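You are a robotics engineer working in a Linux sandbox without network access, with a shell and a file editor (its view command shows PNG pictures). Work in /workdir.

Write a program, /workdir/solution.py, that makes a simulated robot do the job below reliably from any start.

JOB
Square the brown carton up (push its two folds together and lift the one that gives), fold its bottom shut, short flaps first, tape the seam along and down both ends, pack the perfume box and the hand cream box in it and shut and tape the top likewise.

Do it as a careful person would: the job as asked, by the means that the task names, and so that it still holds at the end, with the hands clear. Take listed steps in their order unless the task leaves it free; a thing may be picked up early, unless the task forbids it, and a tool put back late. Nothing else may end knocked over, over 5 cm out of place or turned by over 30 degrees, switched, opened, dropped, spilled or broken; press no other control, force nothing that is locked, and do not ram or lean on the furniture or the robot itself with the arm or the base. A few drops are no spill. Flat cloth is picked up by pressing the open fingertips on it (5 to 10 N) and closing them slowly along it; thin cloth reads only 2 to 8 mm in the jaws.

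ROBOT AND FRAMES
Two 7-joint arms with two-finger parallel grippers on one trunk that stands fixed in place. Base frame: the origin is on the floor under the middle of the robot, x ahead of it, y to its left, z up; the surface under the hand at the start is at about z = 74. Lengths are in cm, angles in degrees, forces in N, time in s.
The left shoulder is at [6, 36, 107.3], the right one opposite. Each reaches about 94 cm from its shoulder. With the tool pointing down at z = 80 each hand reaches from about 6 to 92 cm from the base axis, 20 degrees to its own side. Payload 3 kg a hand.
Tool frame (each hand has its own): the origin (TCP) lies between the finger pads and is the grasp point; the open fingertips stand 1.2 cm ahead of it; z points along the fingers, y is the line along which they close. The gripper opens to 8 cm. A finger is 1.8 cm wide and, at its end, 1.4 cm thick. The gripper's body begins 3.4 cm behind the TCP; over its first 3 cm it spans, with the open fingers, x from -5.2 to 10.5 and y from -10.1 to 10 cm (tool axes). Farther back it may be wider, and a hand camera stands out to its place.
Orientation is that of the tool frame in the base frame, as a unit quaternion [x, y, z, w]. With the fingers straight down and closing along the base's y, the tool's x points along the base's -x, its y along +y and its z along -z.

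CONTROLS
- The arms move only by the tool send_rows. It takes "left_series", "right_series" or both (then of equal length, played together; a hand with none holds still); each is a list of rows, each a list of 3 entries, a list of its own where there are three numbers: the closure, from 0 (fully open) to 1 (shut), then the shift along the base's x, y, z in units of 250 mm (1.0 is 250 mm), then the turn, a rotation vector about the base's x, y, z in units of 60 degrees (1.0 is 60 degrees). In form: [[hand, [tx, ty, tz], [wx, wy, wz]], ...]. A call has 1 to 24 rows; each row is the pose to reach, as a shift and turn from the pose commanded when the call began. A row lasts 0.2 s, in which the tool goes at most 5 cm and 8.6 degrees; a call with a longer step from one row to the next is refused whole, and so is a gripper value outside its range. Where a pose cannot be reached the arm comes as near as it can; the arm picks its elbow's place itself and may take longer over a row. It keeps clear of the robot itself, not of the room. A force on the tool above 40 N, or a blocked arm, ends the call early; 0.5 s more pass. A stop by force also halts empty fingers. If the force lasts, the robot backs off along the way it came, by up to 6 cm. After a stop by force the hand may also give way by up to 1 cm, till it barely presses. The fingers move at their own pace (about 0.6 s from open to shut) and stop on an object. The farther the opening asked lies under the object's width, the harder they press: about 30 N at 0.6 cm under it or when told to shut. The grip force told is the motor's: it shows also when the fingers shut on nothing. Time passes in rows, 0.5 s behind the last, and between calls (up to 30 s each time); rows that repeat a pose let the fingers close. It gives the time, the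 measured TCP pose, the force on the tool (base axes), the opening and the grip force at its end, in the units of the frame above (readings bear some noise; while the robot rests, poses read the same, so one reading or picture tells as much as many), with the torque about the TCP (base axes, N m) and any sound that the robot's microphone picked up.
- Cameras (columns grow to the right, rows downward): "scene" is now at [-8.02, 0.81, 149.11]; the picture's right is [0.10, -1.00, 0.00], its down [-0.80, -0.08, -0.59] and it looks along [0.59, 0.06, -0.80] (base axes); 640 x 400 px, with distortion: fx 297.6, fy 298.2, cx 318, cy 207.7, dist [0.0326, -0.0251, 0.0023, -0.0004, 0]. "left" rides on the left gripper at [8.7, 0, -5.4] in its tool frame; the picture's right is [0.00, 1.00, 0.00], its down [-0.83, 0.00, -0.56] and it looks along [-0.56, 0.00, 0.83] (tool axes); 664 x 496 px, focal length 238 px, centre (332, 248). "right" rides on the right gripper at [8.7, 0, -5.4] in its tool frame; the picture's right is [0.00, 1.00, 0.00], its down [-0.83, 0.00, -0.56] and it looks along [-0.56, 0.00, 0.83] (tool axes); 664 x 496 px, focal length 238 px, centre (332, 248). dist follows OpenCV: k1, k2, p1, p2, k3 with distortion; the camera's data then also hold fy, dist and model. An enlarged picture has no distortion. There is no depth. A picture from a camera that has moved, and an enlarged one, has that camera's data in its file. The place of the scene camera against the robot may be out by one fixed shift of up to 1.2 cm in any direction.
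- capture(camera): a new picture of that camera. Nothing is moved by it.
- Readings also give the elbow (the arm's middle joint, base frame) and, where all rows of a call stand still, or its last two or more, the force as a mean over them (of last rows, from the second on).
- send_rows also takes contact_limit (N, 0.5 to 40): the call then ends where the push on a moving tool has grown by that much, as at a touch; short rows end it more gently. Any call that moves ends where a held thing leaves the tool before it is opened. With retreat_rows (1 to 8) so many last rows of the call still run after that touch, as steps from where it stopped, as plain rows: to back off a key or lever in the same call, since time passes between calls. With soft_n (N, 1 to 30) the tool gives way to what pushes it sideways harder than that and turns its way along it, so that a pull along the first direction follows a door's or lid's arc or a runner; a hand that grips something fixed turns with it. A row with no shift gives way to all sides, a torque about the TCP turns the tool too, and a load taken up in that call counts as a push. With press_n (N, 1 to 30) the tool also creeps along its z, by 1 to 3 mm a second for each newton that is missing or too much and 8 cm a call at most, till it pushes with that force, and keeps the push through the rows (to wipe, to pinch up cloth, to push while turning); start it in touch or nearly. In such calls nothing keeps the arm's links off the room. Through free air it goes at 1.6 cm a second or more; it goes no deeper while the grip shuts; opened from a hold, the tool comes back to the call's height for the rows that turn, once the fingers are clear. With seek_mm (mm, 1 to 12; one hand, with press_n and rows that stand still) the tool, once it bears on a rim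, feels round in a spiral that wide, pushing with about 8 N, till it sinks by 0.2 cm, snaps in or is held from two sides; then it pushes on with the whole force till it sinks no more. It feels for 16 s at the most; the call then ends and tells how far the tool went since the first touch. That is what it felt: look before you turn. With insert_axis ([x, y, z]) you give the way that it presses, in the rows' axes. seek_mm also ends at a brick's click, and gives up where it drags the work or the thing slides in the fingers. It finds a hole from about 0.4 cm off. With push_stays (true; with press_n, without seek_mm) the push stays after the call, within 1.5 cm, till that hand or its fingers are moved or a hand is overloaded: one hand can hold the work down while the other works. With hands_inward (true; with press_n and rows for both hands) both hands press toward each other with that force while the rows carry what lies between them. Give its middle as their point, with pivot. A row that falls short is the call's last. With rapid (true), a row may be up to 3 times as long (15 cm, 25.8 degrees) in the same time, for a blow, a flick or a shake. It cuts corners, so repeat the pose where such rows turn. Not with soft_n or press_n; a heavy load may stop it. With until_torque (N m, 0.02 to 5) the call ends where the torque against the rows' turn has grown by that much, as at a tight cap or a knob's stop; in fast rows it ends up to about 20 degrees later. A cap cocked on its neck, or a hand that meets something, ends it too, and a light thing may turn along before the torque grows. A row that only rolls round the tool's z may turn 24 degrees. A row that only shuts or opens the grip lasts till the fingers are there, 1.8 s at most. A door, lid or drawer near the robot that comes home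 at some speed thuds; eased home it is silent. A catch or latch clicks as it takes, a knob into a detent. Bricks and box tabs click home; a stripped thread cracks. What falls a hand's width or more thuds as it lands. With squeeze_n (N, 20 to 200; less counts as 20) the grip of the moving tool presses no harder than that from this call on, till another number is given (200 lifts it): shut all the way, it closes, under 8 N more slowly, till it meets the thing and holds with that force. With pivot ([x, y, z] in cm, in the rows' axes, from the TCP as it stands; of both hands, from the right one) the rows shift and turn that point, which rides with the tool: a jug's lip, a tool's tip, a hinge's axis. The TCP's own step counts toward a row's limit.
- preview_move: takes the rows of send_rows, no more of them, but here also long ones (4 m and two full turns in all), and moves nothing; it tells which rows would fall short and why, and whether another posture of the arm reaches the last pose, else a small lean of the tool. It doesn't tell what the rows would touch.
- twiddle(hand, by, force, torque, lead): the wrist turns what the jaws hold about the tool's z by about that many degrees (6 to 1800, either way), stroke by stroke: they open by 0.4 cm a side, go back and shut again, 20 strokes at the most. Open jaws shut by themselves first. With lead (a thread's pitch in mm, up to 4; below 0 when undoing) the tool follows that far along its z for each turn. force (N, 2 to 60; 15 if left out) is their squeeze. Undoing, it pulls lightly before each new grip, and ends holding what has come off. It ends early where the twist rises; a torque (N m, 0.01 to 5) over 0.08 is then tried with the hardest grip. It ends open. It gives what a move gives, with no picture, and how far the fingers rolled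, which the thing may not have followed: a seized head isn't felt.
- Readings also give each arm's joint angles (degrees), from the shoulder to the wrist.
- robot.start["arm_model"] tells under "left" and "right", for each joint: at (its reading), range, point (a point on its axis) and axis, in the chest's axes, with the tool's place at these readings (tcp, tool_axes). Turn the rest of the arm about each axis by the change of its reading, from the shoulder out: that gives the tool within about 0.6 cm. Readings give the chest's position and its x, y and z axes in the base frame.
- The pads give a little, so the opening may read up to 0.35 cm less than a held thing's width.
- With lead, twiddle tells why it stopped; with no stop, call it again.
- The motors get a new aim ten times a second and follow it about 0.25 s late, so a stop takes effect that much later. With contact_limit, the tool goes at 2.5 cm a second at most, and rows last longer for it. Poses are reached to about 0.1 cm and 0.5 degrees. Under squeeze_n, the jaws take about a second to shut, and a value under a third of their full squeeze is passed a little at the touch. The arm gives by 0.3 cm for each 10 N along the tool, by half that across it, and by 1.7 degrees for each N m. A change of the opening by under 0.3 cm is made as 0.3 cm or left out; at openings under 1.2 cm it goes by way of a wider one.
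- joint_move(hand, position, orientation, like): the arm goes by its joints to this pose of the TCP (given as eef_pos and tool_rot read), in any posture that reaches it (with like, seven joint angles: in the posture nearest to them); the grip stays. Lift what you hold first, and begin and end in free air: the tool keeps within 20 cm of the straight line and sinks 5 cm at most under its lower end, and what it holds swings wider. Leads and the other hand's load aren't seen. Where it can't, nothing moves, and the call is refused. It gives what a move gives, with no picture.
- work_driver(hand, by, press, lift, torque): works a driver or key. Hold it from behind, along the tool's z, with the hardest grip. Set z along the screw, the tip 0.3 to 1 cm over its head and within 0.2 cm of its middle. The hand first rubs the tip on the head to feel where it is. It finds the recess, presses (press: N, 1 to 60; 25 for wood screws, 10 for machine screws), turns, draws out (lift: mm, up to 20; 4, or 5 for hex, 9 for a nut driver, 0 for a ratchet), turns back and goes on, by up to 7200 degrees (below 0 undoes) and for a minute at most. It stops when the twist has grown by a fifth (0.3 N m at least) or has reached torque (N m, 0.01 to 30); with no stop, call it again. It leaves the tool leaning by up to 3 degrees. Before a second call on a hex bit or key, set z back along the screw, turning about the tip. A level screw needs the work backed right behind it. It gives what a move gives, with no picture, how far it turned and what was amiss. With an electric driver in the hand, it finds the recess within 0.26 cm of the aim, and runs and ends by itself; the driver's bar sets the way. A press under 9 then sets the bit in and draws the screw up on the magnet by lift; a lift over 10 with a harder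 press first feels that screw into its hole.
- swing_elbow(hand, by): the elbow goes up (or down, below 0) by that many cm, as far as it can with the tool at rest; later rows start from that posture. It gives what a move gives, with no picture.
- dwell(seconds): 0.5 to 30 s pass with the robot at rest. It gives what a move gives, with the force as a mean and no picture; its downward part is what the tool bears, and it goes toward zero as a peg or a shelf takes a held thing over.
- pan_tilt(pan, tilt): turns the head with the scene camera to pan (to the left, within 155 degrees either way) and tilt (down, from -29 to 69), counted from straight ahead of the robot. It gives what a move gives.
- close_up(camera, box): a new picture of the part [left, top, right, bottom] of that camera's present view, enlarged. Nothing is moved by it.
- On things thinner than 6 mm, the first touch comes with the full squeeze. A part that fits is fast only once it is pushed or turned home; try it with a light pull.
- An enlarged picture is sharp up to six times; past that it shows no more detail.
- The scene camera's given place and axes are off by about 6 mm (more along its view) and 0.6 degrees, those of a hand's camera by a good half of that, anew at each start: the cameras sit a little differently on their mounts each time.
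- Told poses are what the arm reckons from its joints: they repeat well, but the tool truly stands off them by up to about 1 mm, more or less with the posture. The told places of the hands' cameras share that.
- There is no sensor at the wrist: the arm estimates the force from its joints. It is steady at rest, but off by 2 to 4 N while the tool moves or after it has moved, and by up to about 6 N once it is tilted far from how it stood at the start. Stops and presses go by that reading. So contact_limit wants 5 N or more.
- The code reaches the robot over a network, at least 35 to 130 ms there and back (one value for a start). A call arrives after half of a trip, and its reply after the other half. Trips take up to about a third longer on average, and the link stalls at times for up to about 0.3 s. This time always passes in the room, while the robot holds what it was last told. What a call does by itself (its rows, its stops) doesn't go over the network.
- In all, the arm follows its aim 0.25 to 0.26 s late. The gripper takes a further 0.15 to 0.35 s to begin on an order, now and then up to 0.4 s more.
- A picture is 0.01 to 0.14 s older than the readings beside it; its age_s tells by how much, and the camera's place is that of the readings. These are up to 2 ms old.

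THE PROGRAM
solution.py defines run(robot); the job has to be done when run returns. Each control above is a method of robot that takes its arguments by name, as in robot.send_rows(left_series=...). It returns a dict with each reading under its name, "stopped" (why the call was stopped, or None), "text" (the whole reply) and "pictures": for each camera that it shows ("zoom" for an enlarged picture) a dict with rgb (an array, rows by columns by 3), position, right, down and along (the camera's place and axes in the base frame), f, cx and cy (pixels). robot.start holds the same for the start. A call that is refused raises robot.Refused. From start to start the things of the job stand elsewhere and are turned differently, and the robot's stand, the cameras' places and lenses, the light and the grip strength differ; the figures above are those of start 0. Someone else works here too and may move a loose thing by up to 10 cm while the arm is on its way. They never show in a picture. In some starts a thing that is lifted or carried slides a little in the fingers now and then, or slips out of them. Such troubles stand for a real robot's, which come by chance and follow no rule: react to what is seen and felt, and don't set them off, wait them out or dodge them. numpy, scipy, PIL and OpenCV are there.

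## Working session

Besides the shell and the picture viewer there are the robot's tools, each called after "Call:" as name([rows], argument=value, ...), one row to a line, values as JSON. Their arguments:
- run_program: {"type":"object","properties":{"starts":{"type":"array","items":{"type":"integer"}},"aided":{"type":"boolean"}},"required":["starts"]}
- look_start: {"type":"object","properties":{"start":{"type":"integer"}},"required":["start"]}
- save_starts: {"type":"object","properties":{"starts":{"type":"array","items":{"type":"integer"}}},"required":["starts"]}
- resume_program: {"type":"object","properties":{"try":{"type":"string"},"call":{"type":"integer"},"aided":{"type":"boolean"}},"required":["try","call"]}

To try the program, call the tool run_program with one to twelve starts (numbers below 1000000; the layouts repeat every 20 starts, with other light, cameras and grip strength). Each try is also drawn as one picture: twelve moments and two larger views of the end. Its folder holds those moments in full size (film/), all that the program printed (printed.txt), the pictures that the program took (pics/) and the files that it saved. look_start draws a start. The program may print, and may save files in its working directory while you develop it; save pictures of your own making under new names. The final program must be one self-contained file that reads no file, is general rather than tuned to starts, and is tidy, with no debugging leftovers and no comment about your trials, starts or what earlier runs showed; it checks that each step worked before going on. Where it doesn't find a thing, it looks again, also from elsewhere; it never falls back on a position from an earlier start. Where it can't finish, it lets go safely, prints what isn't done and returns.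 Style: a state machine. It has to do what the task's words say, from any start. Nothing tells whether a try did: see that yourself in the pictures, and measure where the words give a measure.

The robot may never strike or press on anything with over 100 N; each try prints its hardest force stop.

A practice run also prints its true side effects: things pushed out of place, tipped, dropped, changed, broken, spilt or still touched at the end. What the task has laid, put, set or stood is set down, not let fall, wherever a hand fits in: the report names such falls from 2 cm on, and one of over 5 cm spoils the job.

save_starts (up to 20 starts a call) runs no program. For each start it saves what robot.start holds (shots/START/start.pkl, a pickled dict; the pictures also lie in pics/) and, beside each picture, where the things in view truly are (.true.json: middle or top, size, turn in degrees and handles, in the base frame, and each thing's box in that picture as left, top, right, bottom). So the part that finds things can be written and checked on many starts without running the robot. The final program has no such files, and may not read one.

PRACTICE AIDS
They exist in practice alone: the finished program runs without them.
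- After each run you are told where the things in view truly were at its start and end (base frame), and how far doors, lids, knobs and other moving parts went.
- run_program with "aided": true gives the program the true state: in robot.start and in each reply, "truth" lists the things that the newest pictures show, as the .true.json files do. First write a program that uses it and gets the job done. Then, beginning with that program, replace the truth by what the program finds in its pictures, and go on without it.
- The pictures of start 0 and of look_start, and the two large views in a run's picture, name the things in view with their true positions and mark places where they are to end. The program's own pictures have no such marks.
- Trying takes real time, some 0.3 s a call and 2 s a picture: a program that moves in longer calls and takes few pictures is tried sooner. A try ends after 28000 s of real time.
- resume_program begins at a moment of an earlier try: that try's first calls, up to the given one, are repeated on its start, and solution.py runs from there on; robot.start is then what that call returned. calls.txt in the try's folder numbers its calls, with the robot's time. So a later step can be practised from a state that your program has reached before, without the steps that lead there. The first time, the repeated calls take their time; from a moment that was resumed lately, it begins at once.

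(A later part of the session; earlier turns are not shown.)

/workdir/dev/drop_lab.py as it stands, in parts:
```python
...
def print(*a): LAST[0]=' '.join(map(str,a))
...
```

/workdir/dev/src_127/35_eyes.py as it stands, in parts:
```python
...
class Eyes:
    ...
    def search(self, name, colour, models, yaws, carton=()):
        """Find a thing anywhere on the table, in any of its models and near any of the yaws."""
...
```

```bash
cd /workdir && ls runs | tail -8; R=runs/138_start438; ls $R | head -60; cat $R/log.txt | cut -c1-420 | head -120
```

```text
135_start426
135_start427
135_start428
135_start429
136_start428
137_start428
138_start438
139_start426
107_fetch_gun_zoom.pkl
108_fetch_gun_left.pkl
109_fetch_gun_right.pkl
110_fetch_gun_zoom.pkl
119_inspect_zoom.pkl
120_inspect_left.pkl
121_inspect_right.pkl
122_fetch_gun_zoom.pkl
123_fetch_gun_left.pkl
124_fetch_gun_right.pkl
135_inspect_zoom.pkl
136_inspect_left.pkl
137_inspect_right.pkl
138_fetch_gun_zoom.pkl
139_fetch_gun_left.pkl
140_fetch_gun_right.pkl
153_inspect_zoom.pkl
154_inspect_left.pkl
155_inspect_right.pkl
156_fetch_gun_zoom.pkl
157_fetch_gun_left.pkl
158_fetch_gun_right.pkl
170_inspect_zoom.pkl
171_inspect_left.pkl
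172_inspect_right.pkl
173_fetch_gun_zoom.pkl
174_fetch_gun_left.pkl
175_fetch_gun_right.pkl
184_inspect_zoom.pkl
185_inspect_left.pkl
186_inspect_right.pkl
187_fetch_gun_zoom.pkl
188_fetch_gun_left.pkl
189_fetch_gun_right.pkl
190_take_gun_zoom.pkl
191_take_gun_left.pkl
192_take_gun_right.pkl
194_take_gun_right.pkl
207_inspect_zoom.pkl
208_inspect_left.pkl
209_inspect_right.pkl
210_fetch_gun_zoom.pkl
211_fetch_gun_left.pkl
212_fetch_gun_right.pkl
214_fetch_gun_zoom.pkl
217_fetch_gun_zoom.pkl
226_inspect_zoom.pkl
227_inspect_left.pkl
228_inspect_right.pkl
229_fetch_gun_zoom.pkl
230_fetch_gun_left.pkl
231_fetch_gun_right.pkl
233_fetch_gun_zoom.pkl
236_fetch_gun_zoom.pkl
S106_fetch_gun.st
S115_inspect.st
S121_fetch_gun.st
S127_recover.st
S131_inspect.st
S137_fetch_gun.st
STATE #106 t=196 fetch_gun elbows 0 0
    gun -90 [43.2 -42.5 264.5] TRUE None (4.4s)
    stroke right 4 cam -130..-130 lean -12 (0.4s)
    touch True right z 86.10 w0.00 (0.0s)
   POSTURE #115 fetch_gun l J[-8,-35,21,148,12,55,5] E[-5,31,138] r J[-18,-12,1,171,-23,28,-45] E[8,-36,140] False
STATE #115 t=217 inspect elbows 31 -38
    carton ('bottom up', 92, 50) [55.6 -13.2 199.5] planned [55.6 -13.2 200.0]   (0.3s)
STATE #121 t=222 fetch_gun elbows 31 -34
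    gun 0 [34.3 -41.1 253.8] TRUE None (4.7s)
    route 7: 34,-41,254 43,-52,298 46,-55,344 46,-55,344 (0.6s)
    stroke right 7 cam -130..-40 lean -12 (0.5s)
   POSTURE #125 fetch_gun l J[-8,-35,21,148,12,55,5] E[-5,31,138] r J[-13,-28,1,170,-15,45,-52] E[-1,-34,139] False
   POSTURE #126 fetch_gun l J[-8,-35,21,148,12,55,5] E[-5,31,138] r J[-20,-4,3,170,-30,22,-38] E[12,-38,139] False
   POSTURE #127 fetch_gun l J[-8,-35,21,148,12,55,5] E[-5,31,138] r J[-21,1,3,168,-37,19,-33] E[14,-39,139] False
   #127 send_rows [] stopped in row 19 (right hand): the force on the tool passed its limit at 62 N (the readings are from after the stop); the commanded pose is now the measured one
  WHY fetch_gun: stopped in row 19 (right hand): the force on the tool passed its limit at 62 N (the readings are from after the stop); the commanded pose is now the measured one
   TROUBLE l [45.0 26.0 110.0] e[0.0 0.0 0.0] F[2.6 -0.3 -1.2] w8.00 g0 J[-8,-35,21,148,12,55,5] | r [34.3 -44.5 80.8] e[0.0 0.0 0.0] F[0.2 0.4 1.5] w4.76 g0 J[-21,1,3,168,-37,19,-33]
time: 239.9
left_eef_pos: [45.04, 25.99, 110.01]
left_tool_rot: [0.0, 0.996, 0.002, 0.087]
left_wrist_force: [2.6, -0.3, -1.2]
left_ft_torque: [0.04, 0.21, 0.19]
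left_grip_width: 8.0
left_gripper_force: 0.0
left_joint angles: [-8.0, -34.9, 21.4, 148.3, 12.2, 55.3, 4.8]
left_elbow: [-5.19, 31.41, 137.6]
right_eef_pos: [34.27, -44.48, 80.8]
right_tool_rot: [-0.42, 0.901, -0.044, -0.095]
right_wrist_
STATE #127 t=240 recover elbows 31 -39
   POSTURE #128 recover l J[-8,-38,20,144,12,62,5] E[-7,32,137] r J[-17,-9,4,170,-23,26,-42] E[9,-36,140] False
STATE #131 t=246 inspect elbows 32 -36
    carton ('bottom up', 92, 50) [55.6 -13.2 199.0] planned [55.6 -13.2 200.0]   (0.3s)
STATE #137 t=250 fetch_gun elbows 32 -32
    gun 0 [34.3 -41.1 253.5] TRUE None (4.3s)
    route 7: 34,-41,254 43,-52,298 46,-55,344 46,-55,344 (0.6s)
    stroke right 7 cam -130..-40 lean -12 (0.4s)
   POSTURE #141 fetch_gun l J[-8,-35,21,148,12,55,5] E[-5,32,138] r J[-14,-28,1,170,-15,44,-52] E[-1,-34,139] False
   POSTURE #142 fetch_gun l J[-8,-35,21,148,12,55,5] E[-5,32,138] r J[-21,-4,3,170,-31,22,-38] E[12,-38,139] False
   POSTURE #143 fetch_gun l J[-8,-35,21,148,12,55,5] E[-5,31,138] r J[-22,1,3,168,-38,19,-33] E[14,-39,139] False
   POSTURE #144 fetch_gun l J[-8,-35,21,148,12,55,5] E[-5,32,138] r J[-22,1,3,168,-38,19,-33] E[14,-39,139] False
    touch True right z 80.80 w4.76 (0.0s)
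   POSTURE #145 fetch_gun l J[-8,-35,21,148,12,55,5] E[-5,32,138] r J[-22,1,3,168,-38,19,-32] E[14,-39,139] False
   #145 send_rows [] stopped in row 2 (right hand): the force on the tool passed its limit at 40 N (the readings are from after the stop); the commanded pose is now the measured one
  WHY fetch_gun: stopped in row 2 (right hand): the force on the tool passed its limit at 40 N (the readings are from after the stop); the commanded pose is now the measured one
   TROUBLE l [45.0 26.0 110.0] e[0.0 0.0 0.0] F[-0.5 -1.5 -1.4] w8.00 g0 J[-8,-35,21,148,12,55,5] | r [34.1 -44.6 80.8] e[0.0 0.0 0.0] F[0.2 -1.8 0.9] w4.76 g0 J[-22,1,3,168,-38,19,-32]
time: 269.6
left_eef_pos: [45.01, 25.97, 109.98]
left_tool_rot: [0.0, 0.996, 0.002, 0.087]
left_wrist_force: [-0.5, -1.5, -1.4]
left_ft_torque: [0.09, -0.17, 0.34]
left_grip_width: 8.0
left_gripper_force: 0.1
left_joint angles: [-7.6, -34.8, 21.1, 148.3, 11.9, 55.2, 5.0]
left_elbow: [-5.19, 31.5, 137.6]
right_eef_pos: [34.14, -44.62, 80.8]
right_tool_rot: [-0.422, 0.9, -0.046, -0.095]
right_wrist_
STATE #145 t=270 recover elbows 32 -39
   POSTURE #146 recover l J[-7,-38,20,145,11,62,5] E[-7,32,137] r J[-18,-9,4,170,-24,26,-42] E[9,-36,140] False
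STATE #149 t=275 inspect elbows 32 -36
    carton ('bottom up', 92, 50) [55.8 -13.4 199.8] planned [55.6 -13.2 200.0]   (0.3s)
STATE #155 t=278 fetch_gun elbows 32 -32
    gun 0 [34.5 -41.2 253.5] TRUE None (4.7s)
    route 7: 35,-41,254 43,-52,298 46,-55,344 46,-55,344 (0.6s)
    stroke right 7 cam -130..-40 lean -12 (0.4s)
   POSTURE #159 fetch_gun l J[-7,-35,21,148,12,55,5] E[-5,32,138] r J[-13,-27,1,169,-15,44,-51] E[-1,-34,139] False
   POSTURE #160 fetch_gun l J[-7,-35,21,148,12,55,5] E[-5,32,138] r J[-20,-4,3,169,-31,22,-38] E[12,-38,139] False
   POSTURE #161 fetch_gun l J[-7,-35,21,148,12,55,5] E[-5,32,138] r J[-22,1,2,168,-37,19,-33] E[14,-39,139] False
   POSTURE #162 fetch_gun l J[-7,-35,21,148,12,55,5] E[-5,32,138] r J[-22,1,2,168,-38,19,-33] E[14,-39,139] False
   #162 send_rows [] stopped in row 2 (right hand): the force on the tool passed its limit at 41 N (the readings are from after the stop); the commanded pose is now the measured one
  WHY fetch_gun: stopped in row 2 (right hand): the force on the tool passed its limit at 41 N (the readings are from after the stop); the commanded pose is now the measured one
   TROUBLE l [45.0 26.0 110.0] e[0.0 0.0 0.0] F[1.2 -2.1 -0.4] w8.00 g0 J[-7,-35,21,148,12,55,5] | r [34.4 -44.7 80.8] e[0.0 0.0 0.0] F[0.0 -1.6 -0.1] w4.76 g0 J[-22,1,2,168,-38,19,-33]
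time: 296.9
left_eef_pos: [45.0, 25.99, 109.98]
left_tool_rot: [0.0, 0.996, 0.002, 0.087]
left_wrist_force: [1.2, -2.1, -0.4]
left_ft_torque: [0.06, -0.13, 0.37]
left_grip_width: 8.0
left_gripper_force: 0.1
left_joint angles: [-7.2, -34.7, 20.7, 148.3, 11.7, 55.2, 5.2]
left_elbow: [-5.2, 31.58, 137.71]
right_eef_pos: [34.38, -44.68, 80.8]
right_tool_rot: [-0.421, 0.901, -0.045, -0.095]
right_wrist
STATE #162 t=297 recover elbows 32 -39
   POSTURE #163 recover l J[-7,-38,19,145,11,62,5] E[-7,32,137] r J[-18,-9,4,170,-24,26,-42] E[9,-37,140] False
STATE #166 t=303 inspect elbows 32 -37
    carton ('bottom up', 92, 50) [55.7 -13.2 200.0] planned [55.8 -13.4 200.0]   (0.3s)
STATE #172 t=305 fetch_gun elbows 31 -32
    gun 0 [34.5 -41.2 253.8] TRUE None (4.6s)
    route 7: 35,-41,254 43,-52,298 46,-55,344 46,-55,344 (0.6s)
    stroke right 7 cam -130..-40 lean -12 (0.5s)
   POSTURE #176 fetch_gun l J[-8,-35,22,148,12,55,5] E[-5,31,138] r J[-14,-27,1,169,-15,44,-52] E[-1,-34,139] False
   POSTURE #177 fetch_gun l J[-8,-35,22,148,12,55,5] E[-5,31,138] r J[-20,-4,3,169,-30,22,-38] E[12,-38,139] False
   POSTURE #178 fetch_gun l J[-8,-35,22,148,12,55,5] E[-5,31,138] r J[-22,1,2,168,-37,19,-33] E[14,-39,139] False
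   POSTURE #179 fetch_gun l J[-8,-35,22,148,12,55,5] E[-5,31,138] r J[-22,1,2,168,-37,19,-33] E[14,-39,139] False
    touch True right z 80.79 w4.76 (0.0s)
STATE #180 t=330 inspect elbows 31 -47
    carton ('bottom up', 92, 50) [55.7 -13.3 198.8] planned [55.7 -13.2 200.0]   (0.3s)
STATE #186 t=337 fetch_gun elbows 31 -32
    gun 0 [45.3 -54.0 328.0] TRUE None (4.5s)
STATE #189 t=337 check_tape elbows 0 0
    share 0.00 (0.0s)
STATE #189 t=337 take_gun elbows 0 0
    gun 0 [45.3 -54.0 328.0] TRUE None (4.7s)
    from_hands gun [45.4 -54.4 326.8] guess [45.3 -54.0 328.0]  (0.1s)
STATE #197 t=362 tape elbows 31 -51
DROP 1 back 0.26 [41.4 -53.2 99.2]
   TROUBLE l [45.0 26.0 110.0] e[0.0 0.0 0.0] F[1.9 0.6 0.6] w8.00 g0 J[-8,-35,22,148,12,55,5] | r [41.3 -53.2 99.3] e[-0.0 0.0 0.1] F[-2.1 -3.0 -1.0] w8.00 g0 J[-52,17,3,123,43,110,26]
time: 364.5
left_eef_pos: [45.01, 25.98, 110.04]
left_tool_rot: [0.0, 0.996, 0.002, 0.087]
left_wrist_force: [1.9, 0.6, 0.6]
left_mean force: [1.7, 0.53, 0.56]
left_ft_torque: [0.08, 0.04, 0.15]
left_grip_width: 8.0
left_gripper_force: 0.0
left_joint angles: [-8.1, -34.9, 21.6, 148.2, 12.3, 55.4, 4.7]
left_elbow: [-5.21, 31.31, 137.59]
```

```bash
cd /workdir && python3 - <<'E'
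import glob,re
for f in sorted(glob.glob('runs/*/log.txt')):
    L=open(f).read().split('\n')
    for i,l in enumerate(L):
        if l.strip().startswith('stroke '):
            j=i+1; ev=[]
            while j<len(L) and not L[j].startswith('STATE'):
                m=re.search(r'#(\d+) send_rows.*stopped in row (\d+).*at (\d+) N',L[j])
                if m: ev.append(m.groups())
                j+=1
            g=[x for x in L[max(0,i-3):i] if x.strip().startswith('gun ')]
            print(f.split('/')[1],l.strip()[:40],(g[-1].strip()[:32] if g else ''),ev or '')
E
```

```text
076_start4 stroke 10 cam 170..-64 lean -0 (0.2s) gun 0 [56.6 -29.6 231.5] TRUE [5 
076_start4 stroke 7 cam 110..-158 lean -0 (0.2s) gun 0 [51.2 -39.0 265.0] TRUE [5 
077_start4 stroke 9 cam 155..-81 lean -0 (0.3s) gun 0 [54.6 -32.2 233.0] TRUE [5 
080_start4 stroke right 4 cam 170..170 lean 20 (0.0 gun -90 [88.9 -5.1 252.8] TRUE N 
080_start4 stroke right 15 cam 170..-87 lean 12 (0. gun 0 [82.0 -3.2 254.5] TRUE Non 
080_start4 stroke right 5 cam -130..-73 lean -0 (0. gun 0 [49.5 -42.3 300.5] TRUE [4 
080_start4 stroke right 4 cam -130..-130 lean -0 (0 gun -90 [62.2 -30.5 263.5] TRUE  
080_start4 stroke right 4 cam -145..-145 lean -0 (0 gun -90 [70.9 -31.5 266.5] TRUE  
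080_start4 stroke right 4 cam -145..-145 lean -0 (0 gun -90 [79.4 -32.0 268.0] TRUE  
080_start4 stroke right 8 cam -130..-26 lean -0 (0. gun 0 [71.2 -30.9 253.2] TRUE [7 
080_start4 stroke right 4 cam -130..-130 lean -0 (0 gun -45 [61.7 -34.4 183.0] TRUE  
080_start4 stroke right 4 cam -130..-130 lean -0 (0 gun -45 [61.7 -34.4 183.0] TRUE  
080_start4 stroke right 4 cam -130..-130 lean -0 (0 gun -45 [61.7 -34.4 183.0] TRUE  
081_start19 stroke right 4 cam 170..170 lean -0 (0.3 gun -90 [65.6 -27.0 242.0] TRUE  
081_start19 stroke right 4 cam -70..-70 lean -0 (0.3 gun -90 [72.5 -31.1 238.2] TRUE  
081_start19 stroke right 10 cam -130..-12 lean -0 (0 gun 0 [66.0 -25.9 229.2] TRUE [6 
081_start19 stroke right 2 cam -130..-132 lean -0 (0 gun 0 [54.9 -54.3 349.5] TRUE [5 
082_start4 stroke right 7 cam -130..-61 lean -0 (0. gun 180 [65.9 -36.7 201.2] TRUE  
082_start4 stroke right 4 cam -130..-130 lean -0 (0 gun 135 [54.1 -53.0 277.0] TRUE  
082_start4 stroke right 4 cam -130..-130 lean -0 (0 gun 135 [54.1 -53.0 277.0] TRUE  
082_start4 stroke right 4 cam -130..-130 lean -0 (0 gun 135 [54.1 -53.0 276.8] TRUE  
083_start4 stroke right 8 cam -130..122 lean -0 (0. gun 0 [56.6 -57.1 105.0] TRUE No 
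086_start1 stroke right 3 cam -130..-117 lean -0 (0 gun 0 [67.3 -50.8 334.5] TRUE [6 
086_start1 stroke right 4 cam -130..-115 lean -0 (0 gun 0 [65.2 -52.6 332.5] TRUE [6 
086_start12 stroke right 5 cam -130..-68 lean -0 (0. gun 0 [49.8 -56.4 306.5] TRUE [4 
086_start19 stroke right 4 cam -115..-115 lean -0 (0 gun 45 [81.8 -53.9 257.2] TRUE N 
086_start19 stroke right 4 cam -130..-130 lean -0 (0 gun 135 [80.3 -53.7 259.8] TRUE  
086_start19 stroke right 4 cam -130..-130 lean 12 (0 gun 45 [82.8 -54.1 261.5] TRUE N 
086_start19 stroke right 4 cam -130..-130 lean 12 (0 gun 45 [82.8 -54.1 261.0] TRUE N 
086_start19 stroke right 4 cam -130..-130 lean 12 (0 gun 45 [83.2 -54.1 262.8] TRUE N 
086_start19 stroke right 4 cam -115..-115 lean -0 (0 gun 45 [81.7 -54.0 256.2] TRUE N 
086_start19 stroke right 4 cam -130..-130 lean 12 (0 gun 45 [82.3 -54.0 259.5] TRUE N 
086_start19 stroke right 4 cam -130..-130 lean 12 (0 gun 45 [82.4 -54.1 260.0] TRUE N 
086_start19 stroke right 4 cam -130..-130 lean 12 (0 gun 45 [82.9 -54.3 262.5] TRUE N 
086_start19 stroke right 4 cam -130..-130 lean 12 (0 gun 45 [82.9 -54.0 261.8] TRUE N 
086_start19 stroke right 4 cam -130..-130 lean 20 (0 gun 45 [83.4 -54.1 264.5] TRUE N 
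086_start19 stroke right 4 cam -130..-130 lean 12 (0 gun 45 [82.7 -53.8 261.2] TRUE N 
086_start19 stroke right 4 cam -130..-130 lean 12 (0 gun 45 [83.2 -54.1 264.0] TRUE N 
086_start19 stroke right 4 cam -130..-130 lean -0 (0 gun 135 [80.2 -53.7 258.0] TRUE  
086_start19 stroke right 4 cam -130..-130 lean 12 (0 gun 45 [83.1 -54.0 263.0] TRUE N 
086_start19 stroke right 4 cam -130..-130 lean 12 (0 gun 45 [83.0 -54.2 263.2] TRUE N 
086_start19 stroke right 4 cam -130..-130 lean 12 (0 gun 45 [83.1 -53.9 263.5] TRUE N 
086_start19 stroke right 4 cam -130..-130 lean 12 (0 gun 45 [83.0 -54.2 263.0] TRUE N 
086_start19 stroke right 4 cam -130..-130 lean 12 (0 gun 45 [82.3 -54.0 259.0] TRUE N 
086_start19 stroke right 4 cam -130..-130 lean 12 (0 gun 45 [83.3 -54.1 264.2] TRUE N 
088_start12 stroke right 3 cam -130..-99 lean -0 (0. gun 0 [52.4 -63.3 337.5] TRUE No 
089_start12 stroke right 3 cam -130..-104 lean -0 (0 gun 0 [60.2 -56.9 343.0] TRUE No 
089_start12 stroke right 6 cam -130..-54 lean -0 (0. gun 0 [56.3 -49.2 292.8] TRUE No 
090_start12 stroke right 4 cam -130..-87 lean -0 (0. gun 0 [50.0 -58.8 326.0] TRUE No 
092_start14 stroke right 5 cam -130..-63 lean -0 (0. gun 0 [46.8 -51.2 310.0] TRUE [4 
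092_start19 stroke right 3 cam -70..-70 lean 20 (0.2 gun -90 [71.5 -24.2 220.0] TRUE  
092_start19 stroke right 13 cam 155..-81 lean -12 (0 gun 0 [63.9 -17.7 223.8] TRUE [6 
092_start19 stroke right 9 cam -130..-57 lean -0 (0. gun 0 [68.3 -28.0 274.5] TRUE [6 
094_start105 stroke right 8 cam -130..-23 lean -0 (0. gun 180 [31.1 -43.9 162.8] TRUE  
094_start105 stroke right 8 cam -130..-25 lean -0 (0. gun 180 [31.0 -43.8 164.5] TRUE  
094_start105 stroke right 8 cam -130..-25 lean -0 (0. gun 180 [31.0 -43.8 165.0] TRUE  
094_start105 stroke right 8 cam -130..-25 lean -0 (0. gun 180 [30.8 -43.7 165.0] TRUE  
094_start105 stroke right 8 cam -130..-25 lean -0 (0. gun 180 [31.0 -43.8 165.2] TRUE  
094_start105 stroke right 8 cam -130..-25 lean -0 (0. gun 180 [31.0 -43.8 165.0] TRUE  
094_start105 stroke right 8 cam -130..-25 lean -0 (0. gun 180 [31.0 -43.8 165.0] TRUE  
094_start105 stroke right 8 cam -130..-25 lean -0 (0. gun 180 [30.9 -43.7 165.0] TRUE  
094_start105 stroke right 8 cam -130..-25 lean -0 (0. gun 180 [31.0 -43.8 165.2] TRUE  
094_start105 stroke right 8 cam -130..-25 lean -0 (0. gun 180 [30.9 -43.8 165.2] TRUE  
098_start105 stroke right 10 cam -130..-15 lean 28 (0 gun 0 [52.9 -17.7 198.5] TRUE [5 
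098_start105 stroke right 4 cam -130..-80 lean -0 (0. gun 0 [51.5 -42.1 293.5] TRUE [5 
098_start105 stroke right 6 cam -130..-57 lean -0 (0. gun 0 [46.0 -55.0 270.2] TRUE [4 
098_start105 stroke right 5 cam -130..-75 lean -0 (0. gun 0 [46.9 -49.5 288.0] TRUE [4 
106_start149 stroke right 4 cam -130..-91 lean -0 (0. gun 0 [47.9 -51.0 309.5] TRUE [4 
109_start10 stroke right 3 cam -130..-124 lean -0 (0 gun 0 [53.3 -52.9 343.0] TRUE [5 
109_start12 stroke right 6 cam -130..-58 lean -0 (0. gun 0 [51.2 -54.1 297.5] TRUE [5 
109_start12 stroke right 4 cam -130..-92 lean -0 (0. gun 0 [55.4 -61.5 330.5] TRUE [5 
109_start6 stroke right 3 cam -130..-106 lean -0 (0 gun 0 [48.6 -54.8 332.5] TRUE [4 
109_start6 stroke right 7 cam -130..-44 lean -0 (1. gun 0 [47.5 -56.5 270.8] TRUE [4 
109_start8 stroke right 3 cam -130..-95 lean -0 (0. gun 0 [42.6 -50.0 325.8] TRUE [4 
109_start9 stroke right 12 cam -130..-143 lean -0 ( gun 180 [84.0 -32.9 282.5] TRUE  
109_start9 stroke right 8 cam -130..128 lean -0 (1. gun 0 [50.5 -57.9 90.5] TRUE [50 
109_start9 stroke right 2 cam -130..-152 lean -0 (0 gun 0 [55.1 -51.7 10.2] TRUE [54 
109_start9 stroke right 6 cam -130..-49 lean -0 (0. gun 0 [46.5 -43.5 267.8] TRUE [4 
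117_start210 stroke right 3 cam -130..-101 lean -0 (0 gun 0 [53.0 -48.9 318.5] TRUE [5 
117_start214 stroke right 6 cam -130..-52 lean -0 (0. gun 0 [46.6 -49.3 298.8] TRUE [4 
117_start214 stroke right 11 cam -175..-17 lean -0 (0 gun 0 [51.6 -37.9 219.0] TRUE [5 
132_start435 stroke right 4 cam -130..-100 lean -0 (0 gun 0 [34.2 -47.3 319.8] TRUE No 
132_start435 stroke right 6 cam -130..-53 lean -0 (0. gun 0 [37.2 -54.8 272.2] TRUE No [('372', '2', '55')]
132_start435 stroke right 6 cam -130..-53 lean -0 (0. gun 0 [37.3 -54.9 272.5] TRUE No [('389', '2', '40')]
132_start435 stroke right 6 cam -130..-53 lean -0 (0. gun 0 [37.3 -54.9 272.5] TRUE No 
132_start438 stroke right 4 cam -130..-130 lean -12 ( gun -90 [43.3 -42.4 264.5] TRUE  
132_start438 stroke right 7 cam -130..-33 lean -12 (0 gun 0 [33.6 -40.6 246.5] TRUE No 
132_start438 stroke right 5 cam -130..-72 lean -0 (0. gun 0 [42.8 -48.1 286.0] TRUE No 
133_start435 stroke right 6 cam -130..-53 lean -0 (0. gun 0 [37.3 -54.8 273.0] TRUE No 
134_start435 stroke right 6 cam -130..-52 lean -0 (0.  
135_start420 stroke right 6 cam -130..-60 lean -0 (0. gun 0 [40.2 -57.0 309.2] TRUE No 
135_start428 stroke right 6 cam -130..-58 lean -0 (0. gun 0 [43.7 -49.1 288.2] TRUE No 
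135_start428 stroke right 6 cam -130..-57 lean -0 (0. gun 0 [43.9 -49.1 287.0] TRUE No 
135_start428 stroke right 6 cam -130..-52 lean -0 (0. gun 0 [44.5 -48.9 282.8] TRUE No 
135_start428 stroke right 6 cam -130..-58 lean -0 (0. gun 0 [45.7 -49.3 288.8] TRUE No 
135_start428 stroke right 6 cam -130..-59 lean -0 (0. gun 0 [45.9 -49.3 289.8] TRUE No 
135_start428 stroke right 6 cam -130..-60 lean -0 (0. gun 0 [46.0 -49.3 290.0] TRUE No 
135_start428 stroke right 6 cam -130..-59 lean -0 (0. gun 0 [46.0 -49.3 289.8] TRUE No 
135_start428 stroke right 6 cam -130..-60 lean -0 (0. gun 0 [46.1 -49.4 290.0] TRUE No 
135_start428 stroke right 6 cam -130..-60 lean -0 (0. gun 0 [46.1 -49.2 290.5] TRUE No [('217', '9', '40')]
135_start428 stroke right 6 cam -130..-60 lean -0 (0. gun 0 [46.2 -49.2 290.5] TRUE No 
135_start428 stroke right 6 cam -130..-60 lean -0 (0. gun 0 [46.2 -49.2 290.5] TRUE No 
135_start428 stroke right 6 cam -130..-61 lean -0 (0. gun 0 [46.2 -49.1 291.0] TRUE No 
135_start428 stroke right 6 cam -130..-62 lean -0 (0. gun 0 [46.4 -49.0 292.5] TRUE No 
135_start428 stroke right 6 cam -130..-62 lean -0 (0. gun 0 [46.3 -49.0 292.5] TRUE No 
135_start428 stroke right 6 cam -130..-62 lean -0 (0. gun 0 [46.5 -49.0 292.5] TRUE No 
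135_start428 stroke right 6 cam -130..-62 lean -0 (0. gun 0 [46.5 -49.0 292.5] TRUE No 
135_start428 stroke right 5 cam -130..-62 lean -0 (0. gun 0 [46.6 -48.8 293.0] TRUE No 
135_start428 stroke right 5 cam -130..-63 lean -0 (0. gun 0 [46.5 -48.7 293.5] TRUE No 
135_start428 stroke right 5 cam -130..-63 lean -0 (0. gun 0 [46.5 -48.8 293.5] TRUE No 
135_start428 stroke right 5 cam -130..-63 lean -0 (0. gun 0 [46.5 -48.7 293.8] TRUE No 
136_start428 stroke right 6 cam -130..-58 lean -0 (0. gun 0 [43.7 -49.1 288.2] TRUE No 
137_start428 stroke right 6 cam -130..-58 lean -0 (0. gun 0 [43.6 -49.1 288.2] TRUE No 
138_start438 stroke right 4 cam -130..-130 lean -12 ( gun -90 [43.2 -42.5 264.5] TRUE  
138_start438 stroke right 7 cam -130..-40 lean -12 (0 gun 0 [34.3 -41.1 253.8] TRUE No [('127', '19', '62')]
138_start438 stroke right 7 cam -130..-40 lean -12 (0 gun 0 [34.3 -41.1 253.5] TRUE No [('145', '2', '40')]
138_start438 stroke right 7 cam -130..-40 lean -12 (0 gun 0 [34.5 -41.2 253.5] TRUE No [('162', '2', '41')]
138_start438 stroke right 7 cam -130..-40 lean -12 (0 gun 0 [34.5 -41.2 253.8] TRUE No 
```

```bash
cd /workdir && R=runs/138_start438; cat $R/log.txt | cut -c1-300 | sed -n 120,220p | grep -v '^left_\|^right_\|^time'; cat dev/show3.py; cat dev/v.py | head -40
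```

```text
STATE #199 t=364 recover elbows 31 -49
STATE #203 t=370 inspect elbows 31 -51
    jury {'bottom up/92/50': 100.0, 'bottom up/92/90': 98.5}
    carton ('bottom up', 92, 50) [55.7 -13.3 200.0] planned [55.7 -13.3 200.0]   (1.0s)
STATE #209 t=373 fetch_gun elbows 31 -32
    MARGIN #212 False 0.47 0.24 0.21 slack 1.0
    MARGIN #212 False 0.46 0.26 0.21 slack 1.0
    MARGIN #215 False 0.69 0.00 0.00 slack 1.0
  WHY fetch_gun: the tape gun is nowhere to be seen
   TROUBLE l [45.0 26.0 110.0] e[0.0 0.0 0.0] F[0.6 -0.2 0.6] w8.00 g0 J[-8,-35,21,148,12,55,5] | r [45.0 -44.0 110.0] e[0.0 0.0 0.0] F[0.5 -0.7 0.1] w8.00 g0 J[-20,-34,7,149,7,55,-17]
STATE #218 t=390 recover elbows 31 -32
STATE #222 t=395 inspect elbows 32 -32
    carton ('bottom up', 92, 50) [55.7 -13.3 199.8] planned [55.7 -13.3 200.0]   (0.3s)
STATE #228 t=398 fetch_gun elbows 32 -32
    MARGIN #231 False 0.47 0.24 0.22 slack 1.0
    MARGIN #231 False 0.46 0.25 0.21 slack 1.0
    MARGIN #234 False 0.69 0.01 0.01 slack 1.0
  WHY fetch_gun: the tape gun is nowhere to be seen
exec(open('/workdir/dev/gun_test.py').read().split("if __name__")[0])
def triple(rd,state,k):
    fs=sorted(glob.glob(rd+'/*%s*.pkl'%state),key=lambda f:int(os.path.basename(f).split('_')[0])); L=[i for i,f in enumerate(fs) if f.endswith('left.pkl')][k]
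    return {f.split('_')[-1][:-4].replace('zoom','scene'):load(f) for f in fs[L-1:L+2]}
if sys.argv[0].endswith('show3.py'):
    D=triple('/workdir/runs/'+sys.argv[1],sys.argv[2],int(sys.argv[3])); s=D['scene']['pic']['rgb']
    sheet([s[80:320,190:510]]+[D[h]['pic']['rgb'] for h in HANDS],3,480)
    for d in D.values(): print(d['call'],{n:(t['centre'],t['yaw'],t.get('tilt'),t.get('handles')) for n,t in d['truth'].items() if 'carton' not in n and 'tray' not in n})
import sys,time; sys.path.insert(0,'/workdir/dev')
from data import *
for f in ('10_base','20_vision','30_poses','35_eyes'): exec(open('/workdir/dev/src/%s.py'%f).read())
exec(open('/workdir/dev/src_aided/truth_eyes.py').read().split('class Eyes')[0].replace("LOG=open('log.txt','w',buffering=1)",""))
def mode_tint(v,pts):
    c=v.sample(v.chroma,pts).reshape(-1,2); c=c[~np.isnan(c[:,0])]
    H,a,b=np.histogram2d(*c.T,bins=200,range=[[-.5,.5],[-.25,.75]]); H=cv2.GaussianBlur(H,(0,0),3); i,j=np.unravel_index(H.argmax(),H.shape); return np.array([a[i],b[j]])+.0025
GRID=np.stack(np.meshgrid(np.arange(20,115,.5),np.arange(-85,50,.5),[74.],indexing='ij'),-1)[:,:,0]
def draw(v,solids,rgb):
    im=rgb.copy(); c,_=cv2.findContours(v.silhouette(solids),cv2.RETR_LIST,cv2.CHAIN_APPROX_NONE); cv2.drawContours(im,c,-1,(0,255,0),1); return im
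def rundirs(runs): return sorted(d for r in runs.split('|') for d in glob.glob('/workdir/runs/'+r))
def scene_tint(d): return mode_tint(View(load(glob.glob(d+'/*surveyz_zoom.pkl')[0])['pic']),GRID)
import json
def shot(k):
    s=pickle.load(open('/workdir/shots/%d/start.pkl'%k,'rb')); p=dict(s['pictures']['scene']); K=np.array([[p['f'],0,p['cx']],[0,p['fy'],p['cy']],[0,0,1]]); K2=K.copy(); K2[1,1]=p['f']
    p['rgb']=cv2.undistort(p['rgb'],K,np.array(p['dist']),None,K2); T={}
    for f in glob.glob('/workdir/shots/%d/pics/*.true.json'%k):
        d=json.load(open(f)); T.update({t['name']:t for t in (d if isinstance(d,list) else d['things'])})
    return p,s,T
def hand_tint(rd,h): return commonest_tint(View(shot(int(rd.split('start')[1]))[1]['pictures'][h]))
def tints(rd):
    o={h:hand_tint(rd,h) for h in HANDS}; o['zoom']=scene_tint(rd); return o
```

```bash
cd /workdir && cat dev/src/20_vision.py
```

```text
# ---------------------------------------------------------------- what things look like
# A model is a list of convex solids, each given by points in the frame of the thing's spot.

class Screen(np.ndarray):
    """The corners of a sheet of no telling colour; it hides the solids from where the corners run anticlockwise."""


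def block(xs, ys, zs):
    return np.array([[x, y, z] for x in xs for y in ys for z in zs], float)


def flat_model():
    return [block(np.linspace(-FLAT_HALF, FLAT_HALF, 21), (-OPEN_END, OPEN_END), (0.2, 1.05))]


def tube_model(angle):
    """The carton lying on a long wall, its short walls standing at this angle."""
    wall = block((-HALF_LENGTH, HALF_LENGTH), (-OPEN_END, OPEN_END), [0])
    rise = heading(angle) * (WIDTH + CARD)
    return [np.vstack([wall, wall + [rise[0], 0, rise[1] + CARD]])]


def flap_points(outward, angle, radii, sideways, middle):
    """Points on the outer face of an upper flap; outward is its wall's direction from the middle."""
    half, wall = (HALF_WIDTH, LONG_WALL) if outward % 180 else (HALF_LENGTH, SHORT_WALL)
    points = block([CARD / 2], sideways, radii) @ turn(Y, -angle).T + [half - CARD / 2, 0, middle + wall / 2]
    return points @ turn(Z, outward).T


def carton_model(stance, short, long):
    """The carton with the flaps of its upper end leaning inward by these angles."""
    if stance == 'flat':
        return flat_model()
    if stance == 'lying':
        return tube_model(short)
    if stance == 'on end':
        return [block((-SHUT_END, OPEN_END - 0.2), (-HALF_WIDTH, HALF_WIDTH), (0, 2 * HALF_LENGTH))]
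    middle = MIDDLE_HEIGHT[stance]
    solids = [block((-HALF_LENGTH, HALF_LENGTH), (-HALF_WIDTH, HALF_WIDTH), (0, middle + SHORT_WALL / 2 + 0.2))]
    for outward, angle, half in ((0, short, WIDTH / 2), (180, short, WIDTH / 2),
                                 (90, long, LENGTH / 2), (270, long, LENGTH / 2)):
        solids.append(flap_points(outward, angle, (-0.3, FLAP), (-half, half), middle))
    return solids


def cylinder(centre, radius, half_height):
    return np.array([centre + heading(a) * radius + Z * z
                     for a in range(0, 360, 15) for z in (-half_height, half_height)])


def gun_model(roll=0):
    """The tape gun on the table, rolled about its length; on edge it rests on the end of its handle."""
    solids = [cylinder(GUN_ROLL, GUN_ROLL_RADIUS, 2.4),
              block(np.linspace(*GUN_HANDLE_X, 9), GUN_GRIP[1] + np.array([-0.5, 0.5]) * GUN_HANDLE, (-1.15, 1.15)),
              cylinder(GUN_ROLLER, GUN_ROLLER_RADIUS, 2.2),
              *(np.array([(x, y, z) for x, y in strip for z in (-2.4, 2.4)]) for strip in GUN_TAPE),
              np.array([(x, y, -2.6) for x, y in GUN_PLATE]).view(Screen)]
    R = turn(Y, -np.interp(roll, [-180, -90, 0, 90, 180], [0, 19.5, 0, 6.9, 0])) @ turn(X, roll)
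    foot = (np.vstack(solids) @ R[2]).min() - 0.3 * abs(R[2, 2])
    return [points @ R.T - Z * foot for points in solids]


def box_model(name, floor=TRAY_FLOOR - TABLE):
    length, width, height = GOODS[name]
    return [block(np.linspace(-length / 2, length / 2, 7), (-width / 2, width / 2), (floor, floor + height))]


def placed(model, spot):
    R = turn(Z, spot.yaw)
    return [points @ R.T + spot.at() for points in model]


# Ranges of log(R / G) and log(G / B), counted from those of the bare table.
COLOURS = {'wood': [(-0.04, 0.07, -0.15, 0.15)],
           'card': [(0.075, 0.27, -0.12, 0.3)],
           'tape': [(0.15, 0.6, 0.33, 2.0)],
           'handle': [(0.5, 3.0, -0.7, 0.3)],
           'paper': [(-0.2, -0.045, -0.35, -0.03)],
           'perfume box': [(-0.04, 0.45, -1.6, -0.25)],
           'hand cream box': [(-1.0, -0.19, -0.3, 0.05)]}
COLOURS['carton'] = COLOURS['card'] + COLOURS['tape']
COLOURS['gun'] = COLOURS['handle'] + COLOURS['tape']


# ---------------------------------------------------------------- pictures

class View:
    """One picture without distortion, with its camera and its colours."""

    def __init__(self, picture, tint=(0.0, 0.0), shift=0.0):
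        self.position = picture['position'] + shift
        self.axes = np.column_stack([picture[axis] for axis in ('right', 'down', 'along')])
        self.focal, self.centre = picture['f'], np.array([picture['cx'], picture['cy']])
        logs = np.log(cv2.GaussianBlur(picture['rgb'].astype(np.float32), (0, 0), 1.2) + 2)
        self.light, self.chroma, self.tint = logs[..., 1], logs[..., :2] - logs[..., 1:], tint
        self.hidden = np.zeros(self.light.shape, bool)

    def mask(self, colour):
        red, yellow = np.moveaxis(self.chroma - self.tint, -1, 0)
        ranges = [(a < red) & (red < b) & (c < yellow) & (yellow < d) for a, b, c, d in COLOURS[colour]]
        return np.any(ranges, 0) & ~self.hidden

    def only_on(self, table, carton):
        """Leave out of account what may look like the gun: the floor round the table, and the carton."""
        covered = cv2.dilate(self.silhouette(carton), np.ones((7, 7), np.uint8)) > 0
        self.hidden = covered & self.mask('carton') | (self.silhouette([table]) == 0) & self.mask('gun')
        return self

    def pixels(self, points):
        """Where the points appear, and which of them lie before the camera."""
        local = (points - self.position) @ self.axes
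        return self.centre + self.focal * local[..., :2] / np.maximum(local[..., 2:], 0.5), local[..., 2] > 0.5

    def sample(self, image, points):
        """The image's values at the points; nan where they are out of view."""
        pixels, before = self.pixels(points)
        column, row = np.moveaxis(np.rint(pixels).astype(int), -1, 0)
        seen = before & (column >= 0) & (column < image.shape[1]) & (row >= 0) & (row < image.shape[0])
        values = image[row * seen, column * seen].astype(float)
        values[~seen] = np.nan
        return values

    def share(self, colour, points):
        return np.mean(self.sample(self.mask(colour), points) == 1)

    def silhouette(self, solids):
        canvas = np.zeros(self.light.shape, np.uint8)
        for points in solids:
            pixels, before = self.pixels(points)
            solid = not isinstance(points, Screen)
            if before.sum() > 2 and (solid or np.linalg.det(points[:3] - self.position) < 0):
                cv2.fillConvexPoly(canvas, cv2.convexHull(np.int32(pixels[before] * 16)), int(solid), shift=4)
        return canvas


def climb(merit, start, steps, levels):
    """The values near start with the highest merit, found by steps that halve."""
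    best, top = np.array(start, float), merit(start)
    ways = np.array(list(itertools.product((0, 1, -1), repeat=len(steps))))[1:]
    for level in range(levels):
        gained = True
        while gained:
            gained = False
            for move in ways * steps / 2 ** level:
                value = merit(best + move)
                if value > top:
                    best, top, gained = best + move, value, True
    return best


class Match:
    """How well the silhouettes of models cover one colour in some views."""

    def __init__(self, views, colour):
        self.views, self.masks = views, [view.mask(colour) for view in views]
        self.bare = [view.mask('wood') for view in views]
        self.scores = [np.select([mask, bare, view.hidden], [1, -1, 0], -0.5).astype(np.float32)
                       for view, mask, bare in zip(views, self.masks, self.bare)]

    def merit(self, solids):
        return sum(cv2.sumElems(cv2.copyTo(score, view.silhouette(solids)))[0]
                   for view, score in zip(self.views, self.scores))

    def faults(self, solids):
        """The shares of the silhouettes that lack the colour, that show wood, and of their rims that have it."""
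        counts = np.zeros(5)
        for view, mask, bare in zip(self.views, self.masks, self.bare):
            inside = view.silhouette(solids)
            width = 2 * int(0.04 * math.sqrt(inside.sum())) + 3
            rim = cv2.dilate(inside, np.ones((width, width), np.uint8)) > inside
            excused = 0.8 * (inside & view.hidden).sum()
            counts += [inside.sum() - excused, (inside > mask).sum() - excused, (inside & bare).sum(),
                       rim.sum(), (rim & mask).sum()]
        area, lacking, wood, rim, spilt = counts + 1
        return lacking / area, wood / area, spilt / rim

    def accepts(self, solids, slack):
        lacking, wood, spilt = self.faults(solids)
        in_view = any(np.isfinite(view.sample(view.light, np.vstack(solids))).mean() > 0.4 for view in self.views)
        return in_view and lacking < 0.5 and wood < 0.14 * slack and spilt < 0.4 * slack

    def fit(self, model, guesses):
        """The spot near one of the guesses at which the model matches best."""
        def merit(values):
            return self.merit(placed(model, Spot(*values)))
        rough = [climb(merit, guess, (2, 2, 8), 2) for guess in sorted(guesses, key=merit)[-6:]]
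        return Spot(*climb(merit, max(rough, key=merit), (1, 1, 4), 5))


# ---------------------------------------------------------------- reading the table

SCENE_BOX = np.array([0, 0, 640, 400])
CELL = 0.5
PLAN = np.stack(np.meshgrid(np.arange(15, 130, CELL), np.arange(-95, 55, CELL), [TABLE], indexing='ij'), -1)[:, :, 0]


def commonest_tint(view):
    """The colour of the bare table: the commonest one on its plane."""
    chroma = view.sample(view.chroma, PLAN[40:180, 40:-30]).reshape(-1, 2)
    counts, reds, yellows = np.histogram2d(*chroma[~np.isnan(chroma[:, 0])].T, 200, [(-0.4, 0.6), (-0.25, 0.75)])
    red, yellow = np.unravel_index(cv2.GaussianBlur(counts, (0, 0), 3).argmax(), counts.shape)
    return np.array([reds[red:red + 2].mean(), yellows[yellow:yellow + 2].mean()])


def patches(view, colour, height=0.0, within=True, gap=1):
    """The largest connected patches of a colour on the table's plan, across gaps of so many cells."""
    mask = ((view.sample(view.mask(colour), PLAN + Z * height) == 1) & within).astype(np.uint8)
    for operation, size in ((cv2.MORPH_CLOSE, gap), (cv2.MORPH_OPEN, 3)):
        mask = cv2.morphologyEx(mask, operation, np.ones((size, size)))
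    _, labels, stats, _ = cv2.connectedComponentsWithStats(mask)
    return [labels == label for label in 1 + np.argsort(-stats[1:, cv2.CC_STAT_AREA])[:3]]


def table_top(view):
    """How far ahead the table top begins, past its dark front face, and the plan's cells that it covers."""
    wood = patches(view, 'wood')
    if not wood:
        raise Trouble('the table is not in view')
    strip = PLAN[:, np.abs(PLAN[0, :, 1]) < 36]
    covered = (view.sample(view.mask('wood') | view.mask('card'), strip) == 1).mean(1) > 0.6
    first = np.convolve(covered, np.ones(12), 'valid').argmax()
    light = np.median(np.nan_to_num(view.sample(view.light, strip[first:first + 16])), 1)
    edge = strip[first + 1 + np.argmax(light[2:] - light[:-2]), 0, 0]
    hull = cv2.convexHull(cv2.findNonZero(wood[0].astype(np.uint8)))
    return edge, (cv2.fillConvexPoly(np.zeros(PLAN.shape[:2], np.uint8), hull, 1) > 0) & (PLAN[..., 0] > edge - 1)


def leaflet_foot(view, top, edge):
    """The middle of the standing leaflet's front edge, facing away from the robot."""
    found = patches(view, 'paper', within=top & np.all(np.abs(PLAN - [edge + 52, -15, TABLE]) < [15, 38, 1], -1), gap=9)
    if not found:
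        return None
    columns = np.flatnonzero(found[0].any(0))
    foot = PLAN[found[0].argmax(0)[columns], columns]
    foot = foot[len(foot) // 4:-len(foot) // 4]
    slope, offset = theilslopes(foot[:, 0], foot[:, 1], method='joint')[:2]
    y = foot[:, 1].mean()
    return Spot(offset + slope * y, y, -math.degrees(math.atan(slope)))


def slot_contrast(view, flat):
    """How clearly the slots between the flaps show where they lie if the short wall is on the left."""
    lines = np.array([[flat.at(WIDTH - FLAT_HALF + along, across, TABLE + 1.0)
                       for across in np.r_[-11.5:-5.5:0.25, 5.5:11.5:0.25]] for along in np.arange(-1.5, 1.6, 0.1)])
    light = np.nan_to_num(view.sample(view.light, lines)).mean(1)
    return np.median(light) - light.min()
```

```bash
cd /workdir && python3 dev/show3.py 138_start438 fetch_gun 6; ls runs/138_start438/*fetch*; cat dev/gun_test.py | head -40
```

```text
210 {}
211 {}
212 {}
runs/138_start438/107_fetch_gun_zoom.pkl
runs/138_start438/108_fetch_gun_left.pkl
runs/138_start438/109_fetch_gun_right.pkl
runs/138_start438/110_fetch_gun_zoom.pkl
runs/138_start438/122_fetch_gun_zoom.pkl
runs/138_start438/123_fetch_gun_left.pkl
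runs/138_start438/124_fetch_gun_right.pkl
runs/138_start438/138_fetch_gun_zoom.pkl
runs/138_start438/139_fetch_gun_left.pkl
runs/138_start438/140_fetch_gun_right.pkl
runs/138_start438/156_fetch_gun_zoom.pkl
runs/138_start438/157_fetch_gun_left.pkl
runs/138_start438/158_fetch_gun_right.pkl
runs/138_start438/173_fetch_gun_zoom.pkl
runs/138_start438/174_fetch_gun_left.pkl
runs/138_start438/175_fetch_gun_right.pkl
runs/138_start438/187_fetch_gun_zoom.pkl
runs/138_start438/188_fetch_gun_left.pkl
runs/138_start438/189_fetch_gun_right.pkl
runs/138_start438/210_fetch_gun_zoom.pkl
runs/138_start438/211_fetch_gun_left.pkl
runs/138_start438/212_fetch_gun_right.pkl
runs/138_start438/214_fetch_gun_zoom.pkl
runs/138_start438/217_fetch_gun_zoom.pkl
runs/138_start438/229_fetch_gun_zoom.pkl
runs/138_start438/230_fetch_gun_left.pkl
runs/138_start438/231_fetch_gun_right.pkl
runs/138_start438/233_fetch_gun_zoom.pkl
runs/138_start438/236_fetch_gun_zoom.pkl
runs/138_start438/S106_fetch_gun.st
runs/138_start438/S121_fetch_gun.st
runs/138_start438/S137_fetch_gun.st
runs/138_start438/S155_fetch_gun.st
runs/138_start438/S172_fetch_gun.st
runs/138_start438/S186_fetch_gun.st
runs/138_start438/S209_fetch_gun.st
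runs/138_start438/S228_fetch_gun.st
import sys; exec(open('/workdir/dev/v.py').read().split("exec(open('/workdir/dev/src_aided")[0])
class Fake:
    start={'head pan, tilt':(0,0)}
def eyes_of(rd):
    e=Eyes(Fake()); fs=sorted(glob.glob(rd+'/*survey*.pkl'))
    for c,k in(('scene','zoom'),('left','left'),('right','right')):
        v=View(load([f for f in fs if f.endswith(k+'.pkl')][0])['pic']); e.tints[c]=commonest_tint(v)
        if c=='scene': v.tint=e.tints[c]; e.overview=v
    e.top=table_top(e.overview)[1]; return e,fs
if __name__=='__main__' and sys.argv[0].endswith('gun_test.py'):
  for rd in sorted(glob.glob('/workdir/runs/07[04]_start*')):
    e,fs=eyes_of(rd); D={c:load([f for f in fs if f.endswith(k+'.pkl')][0]) for c,k in(('scene','zoom'),('left','left'),('right','right'))}
    e.take=lambda c,points=None:View(D[c]['pic'],e.tints[c]); T=D['scene']['truth']; t0=time.time()
    s=e.gun(); t=T['red tape gun']; o='%s gun %s d %s %.0f %.1fs'%(rd[-11:],s.kind,np.round(s.spot.at()[:2]-t['centre'][:2],1),wrap(s.spot.yaw-t['yaw']),time.time()-t0)
    for n in GOODS:
        s=e.search(n,n,{0:box_model(n)},range(0,180,45)); o+=' | %s %.0f'%(np.round(s.spot.at()[:2]-T[n]['centre'][:2],1),wrap(s.spot.yaw-T[n]['yaw'],180))
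    s=e.search('carton','card',{0:flat_model()},range(0,180,30)); o+=' | flat %s'%np.round(s.spot,1)
    for f in glob.glob(rd+'/*take_gun_right.pkl')[:2]:
        d=load(f); t=d['truth']['red tape gun']; g=Spot(*t['centre'][:2],t['yaw']); s=e.near([View(d['pic'],e.tints['right'])],'gun',gun_model(),g.moved(.7,-.5,2)); dd=s.at()-g.at(); o+=' | hand %.2f %.2f %.1f'%(dd@g.along,dd@g.across,s.yaw-g.yaw)
    print(o)
```

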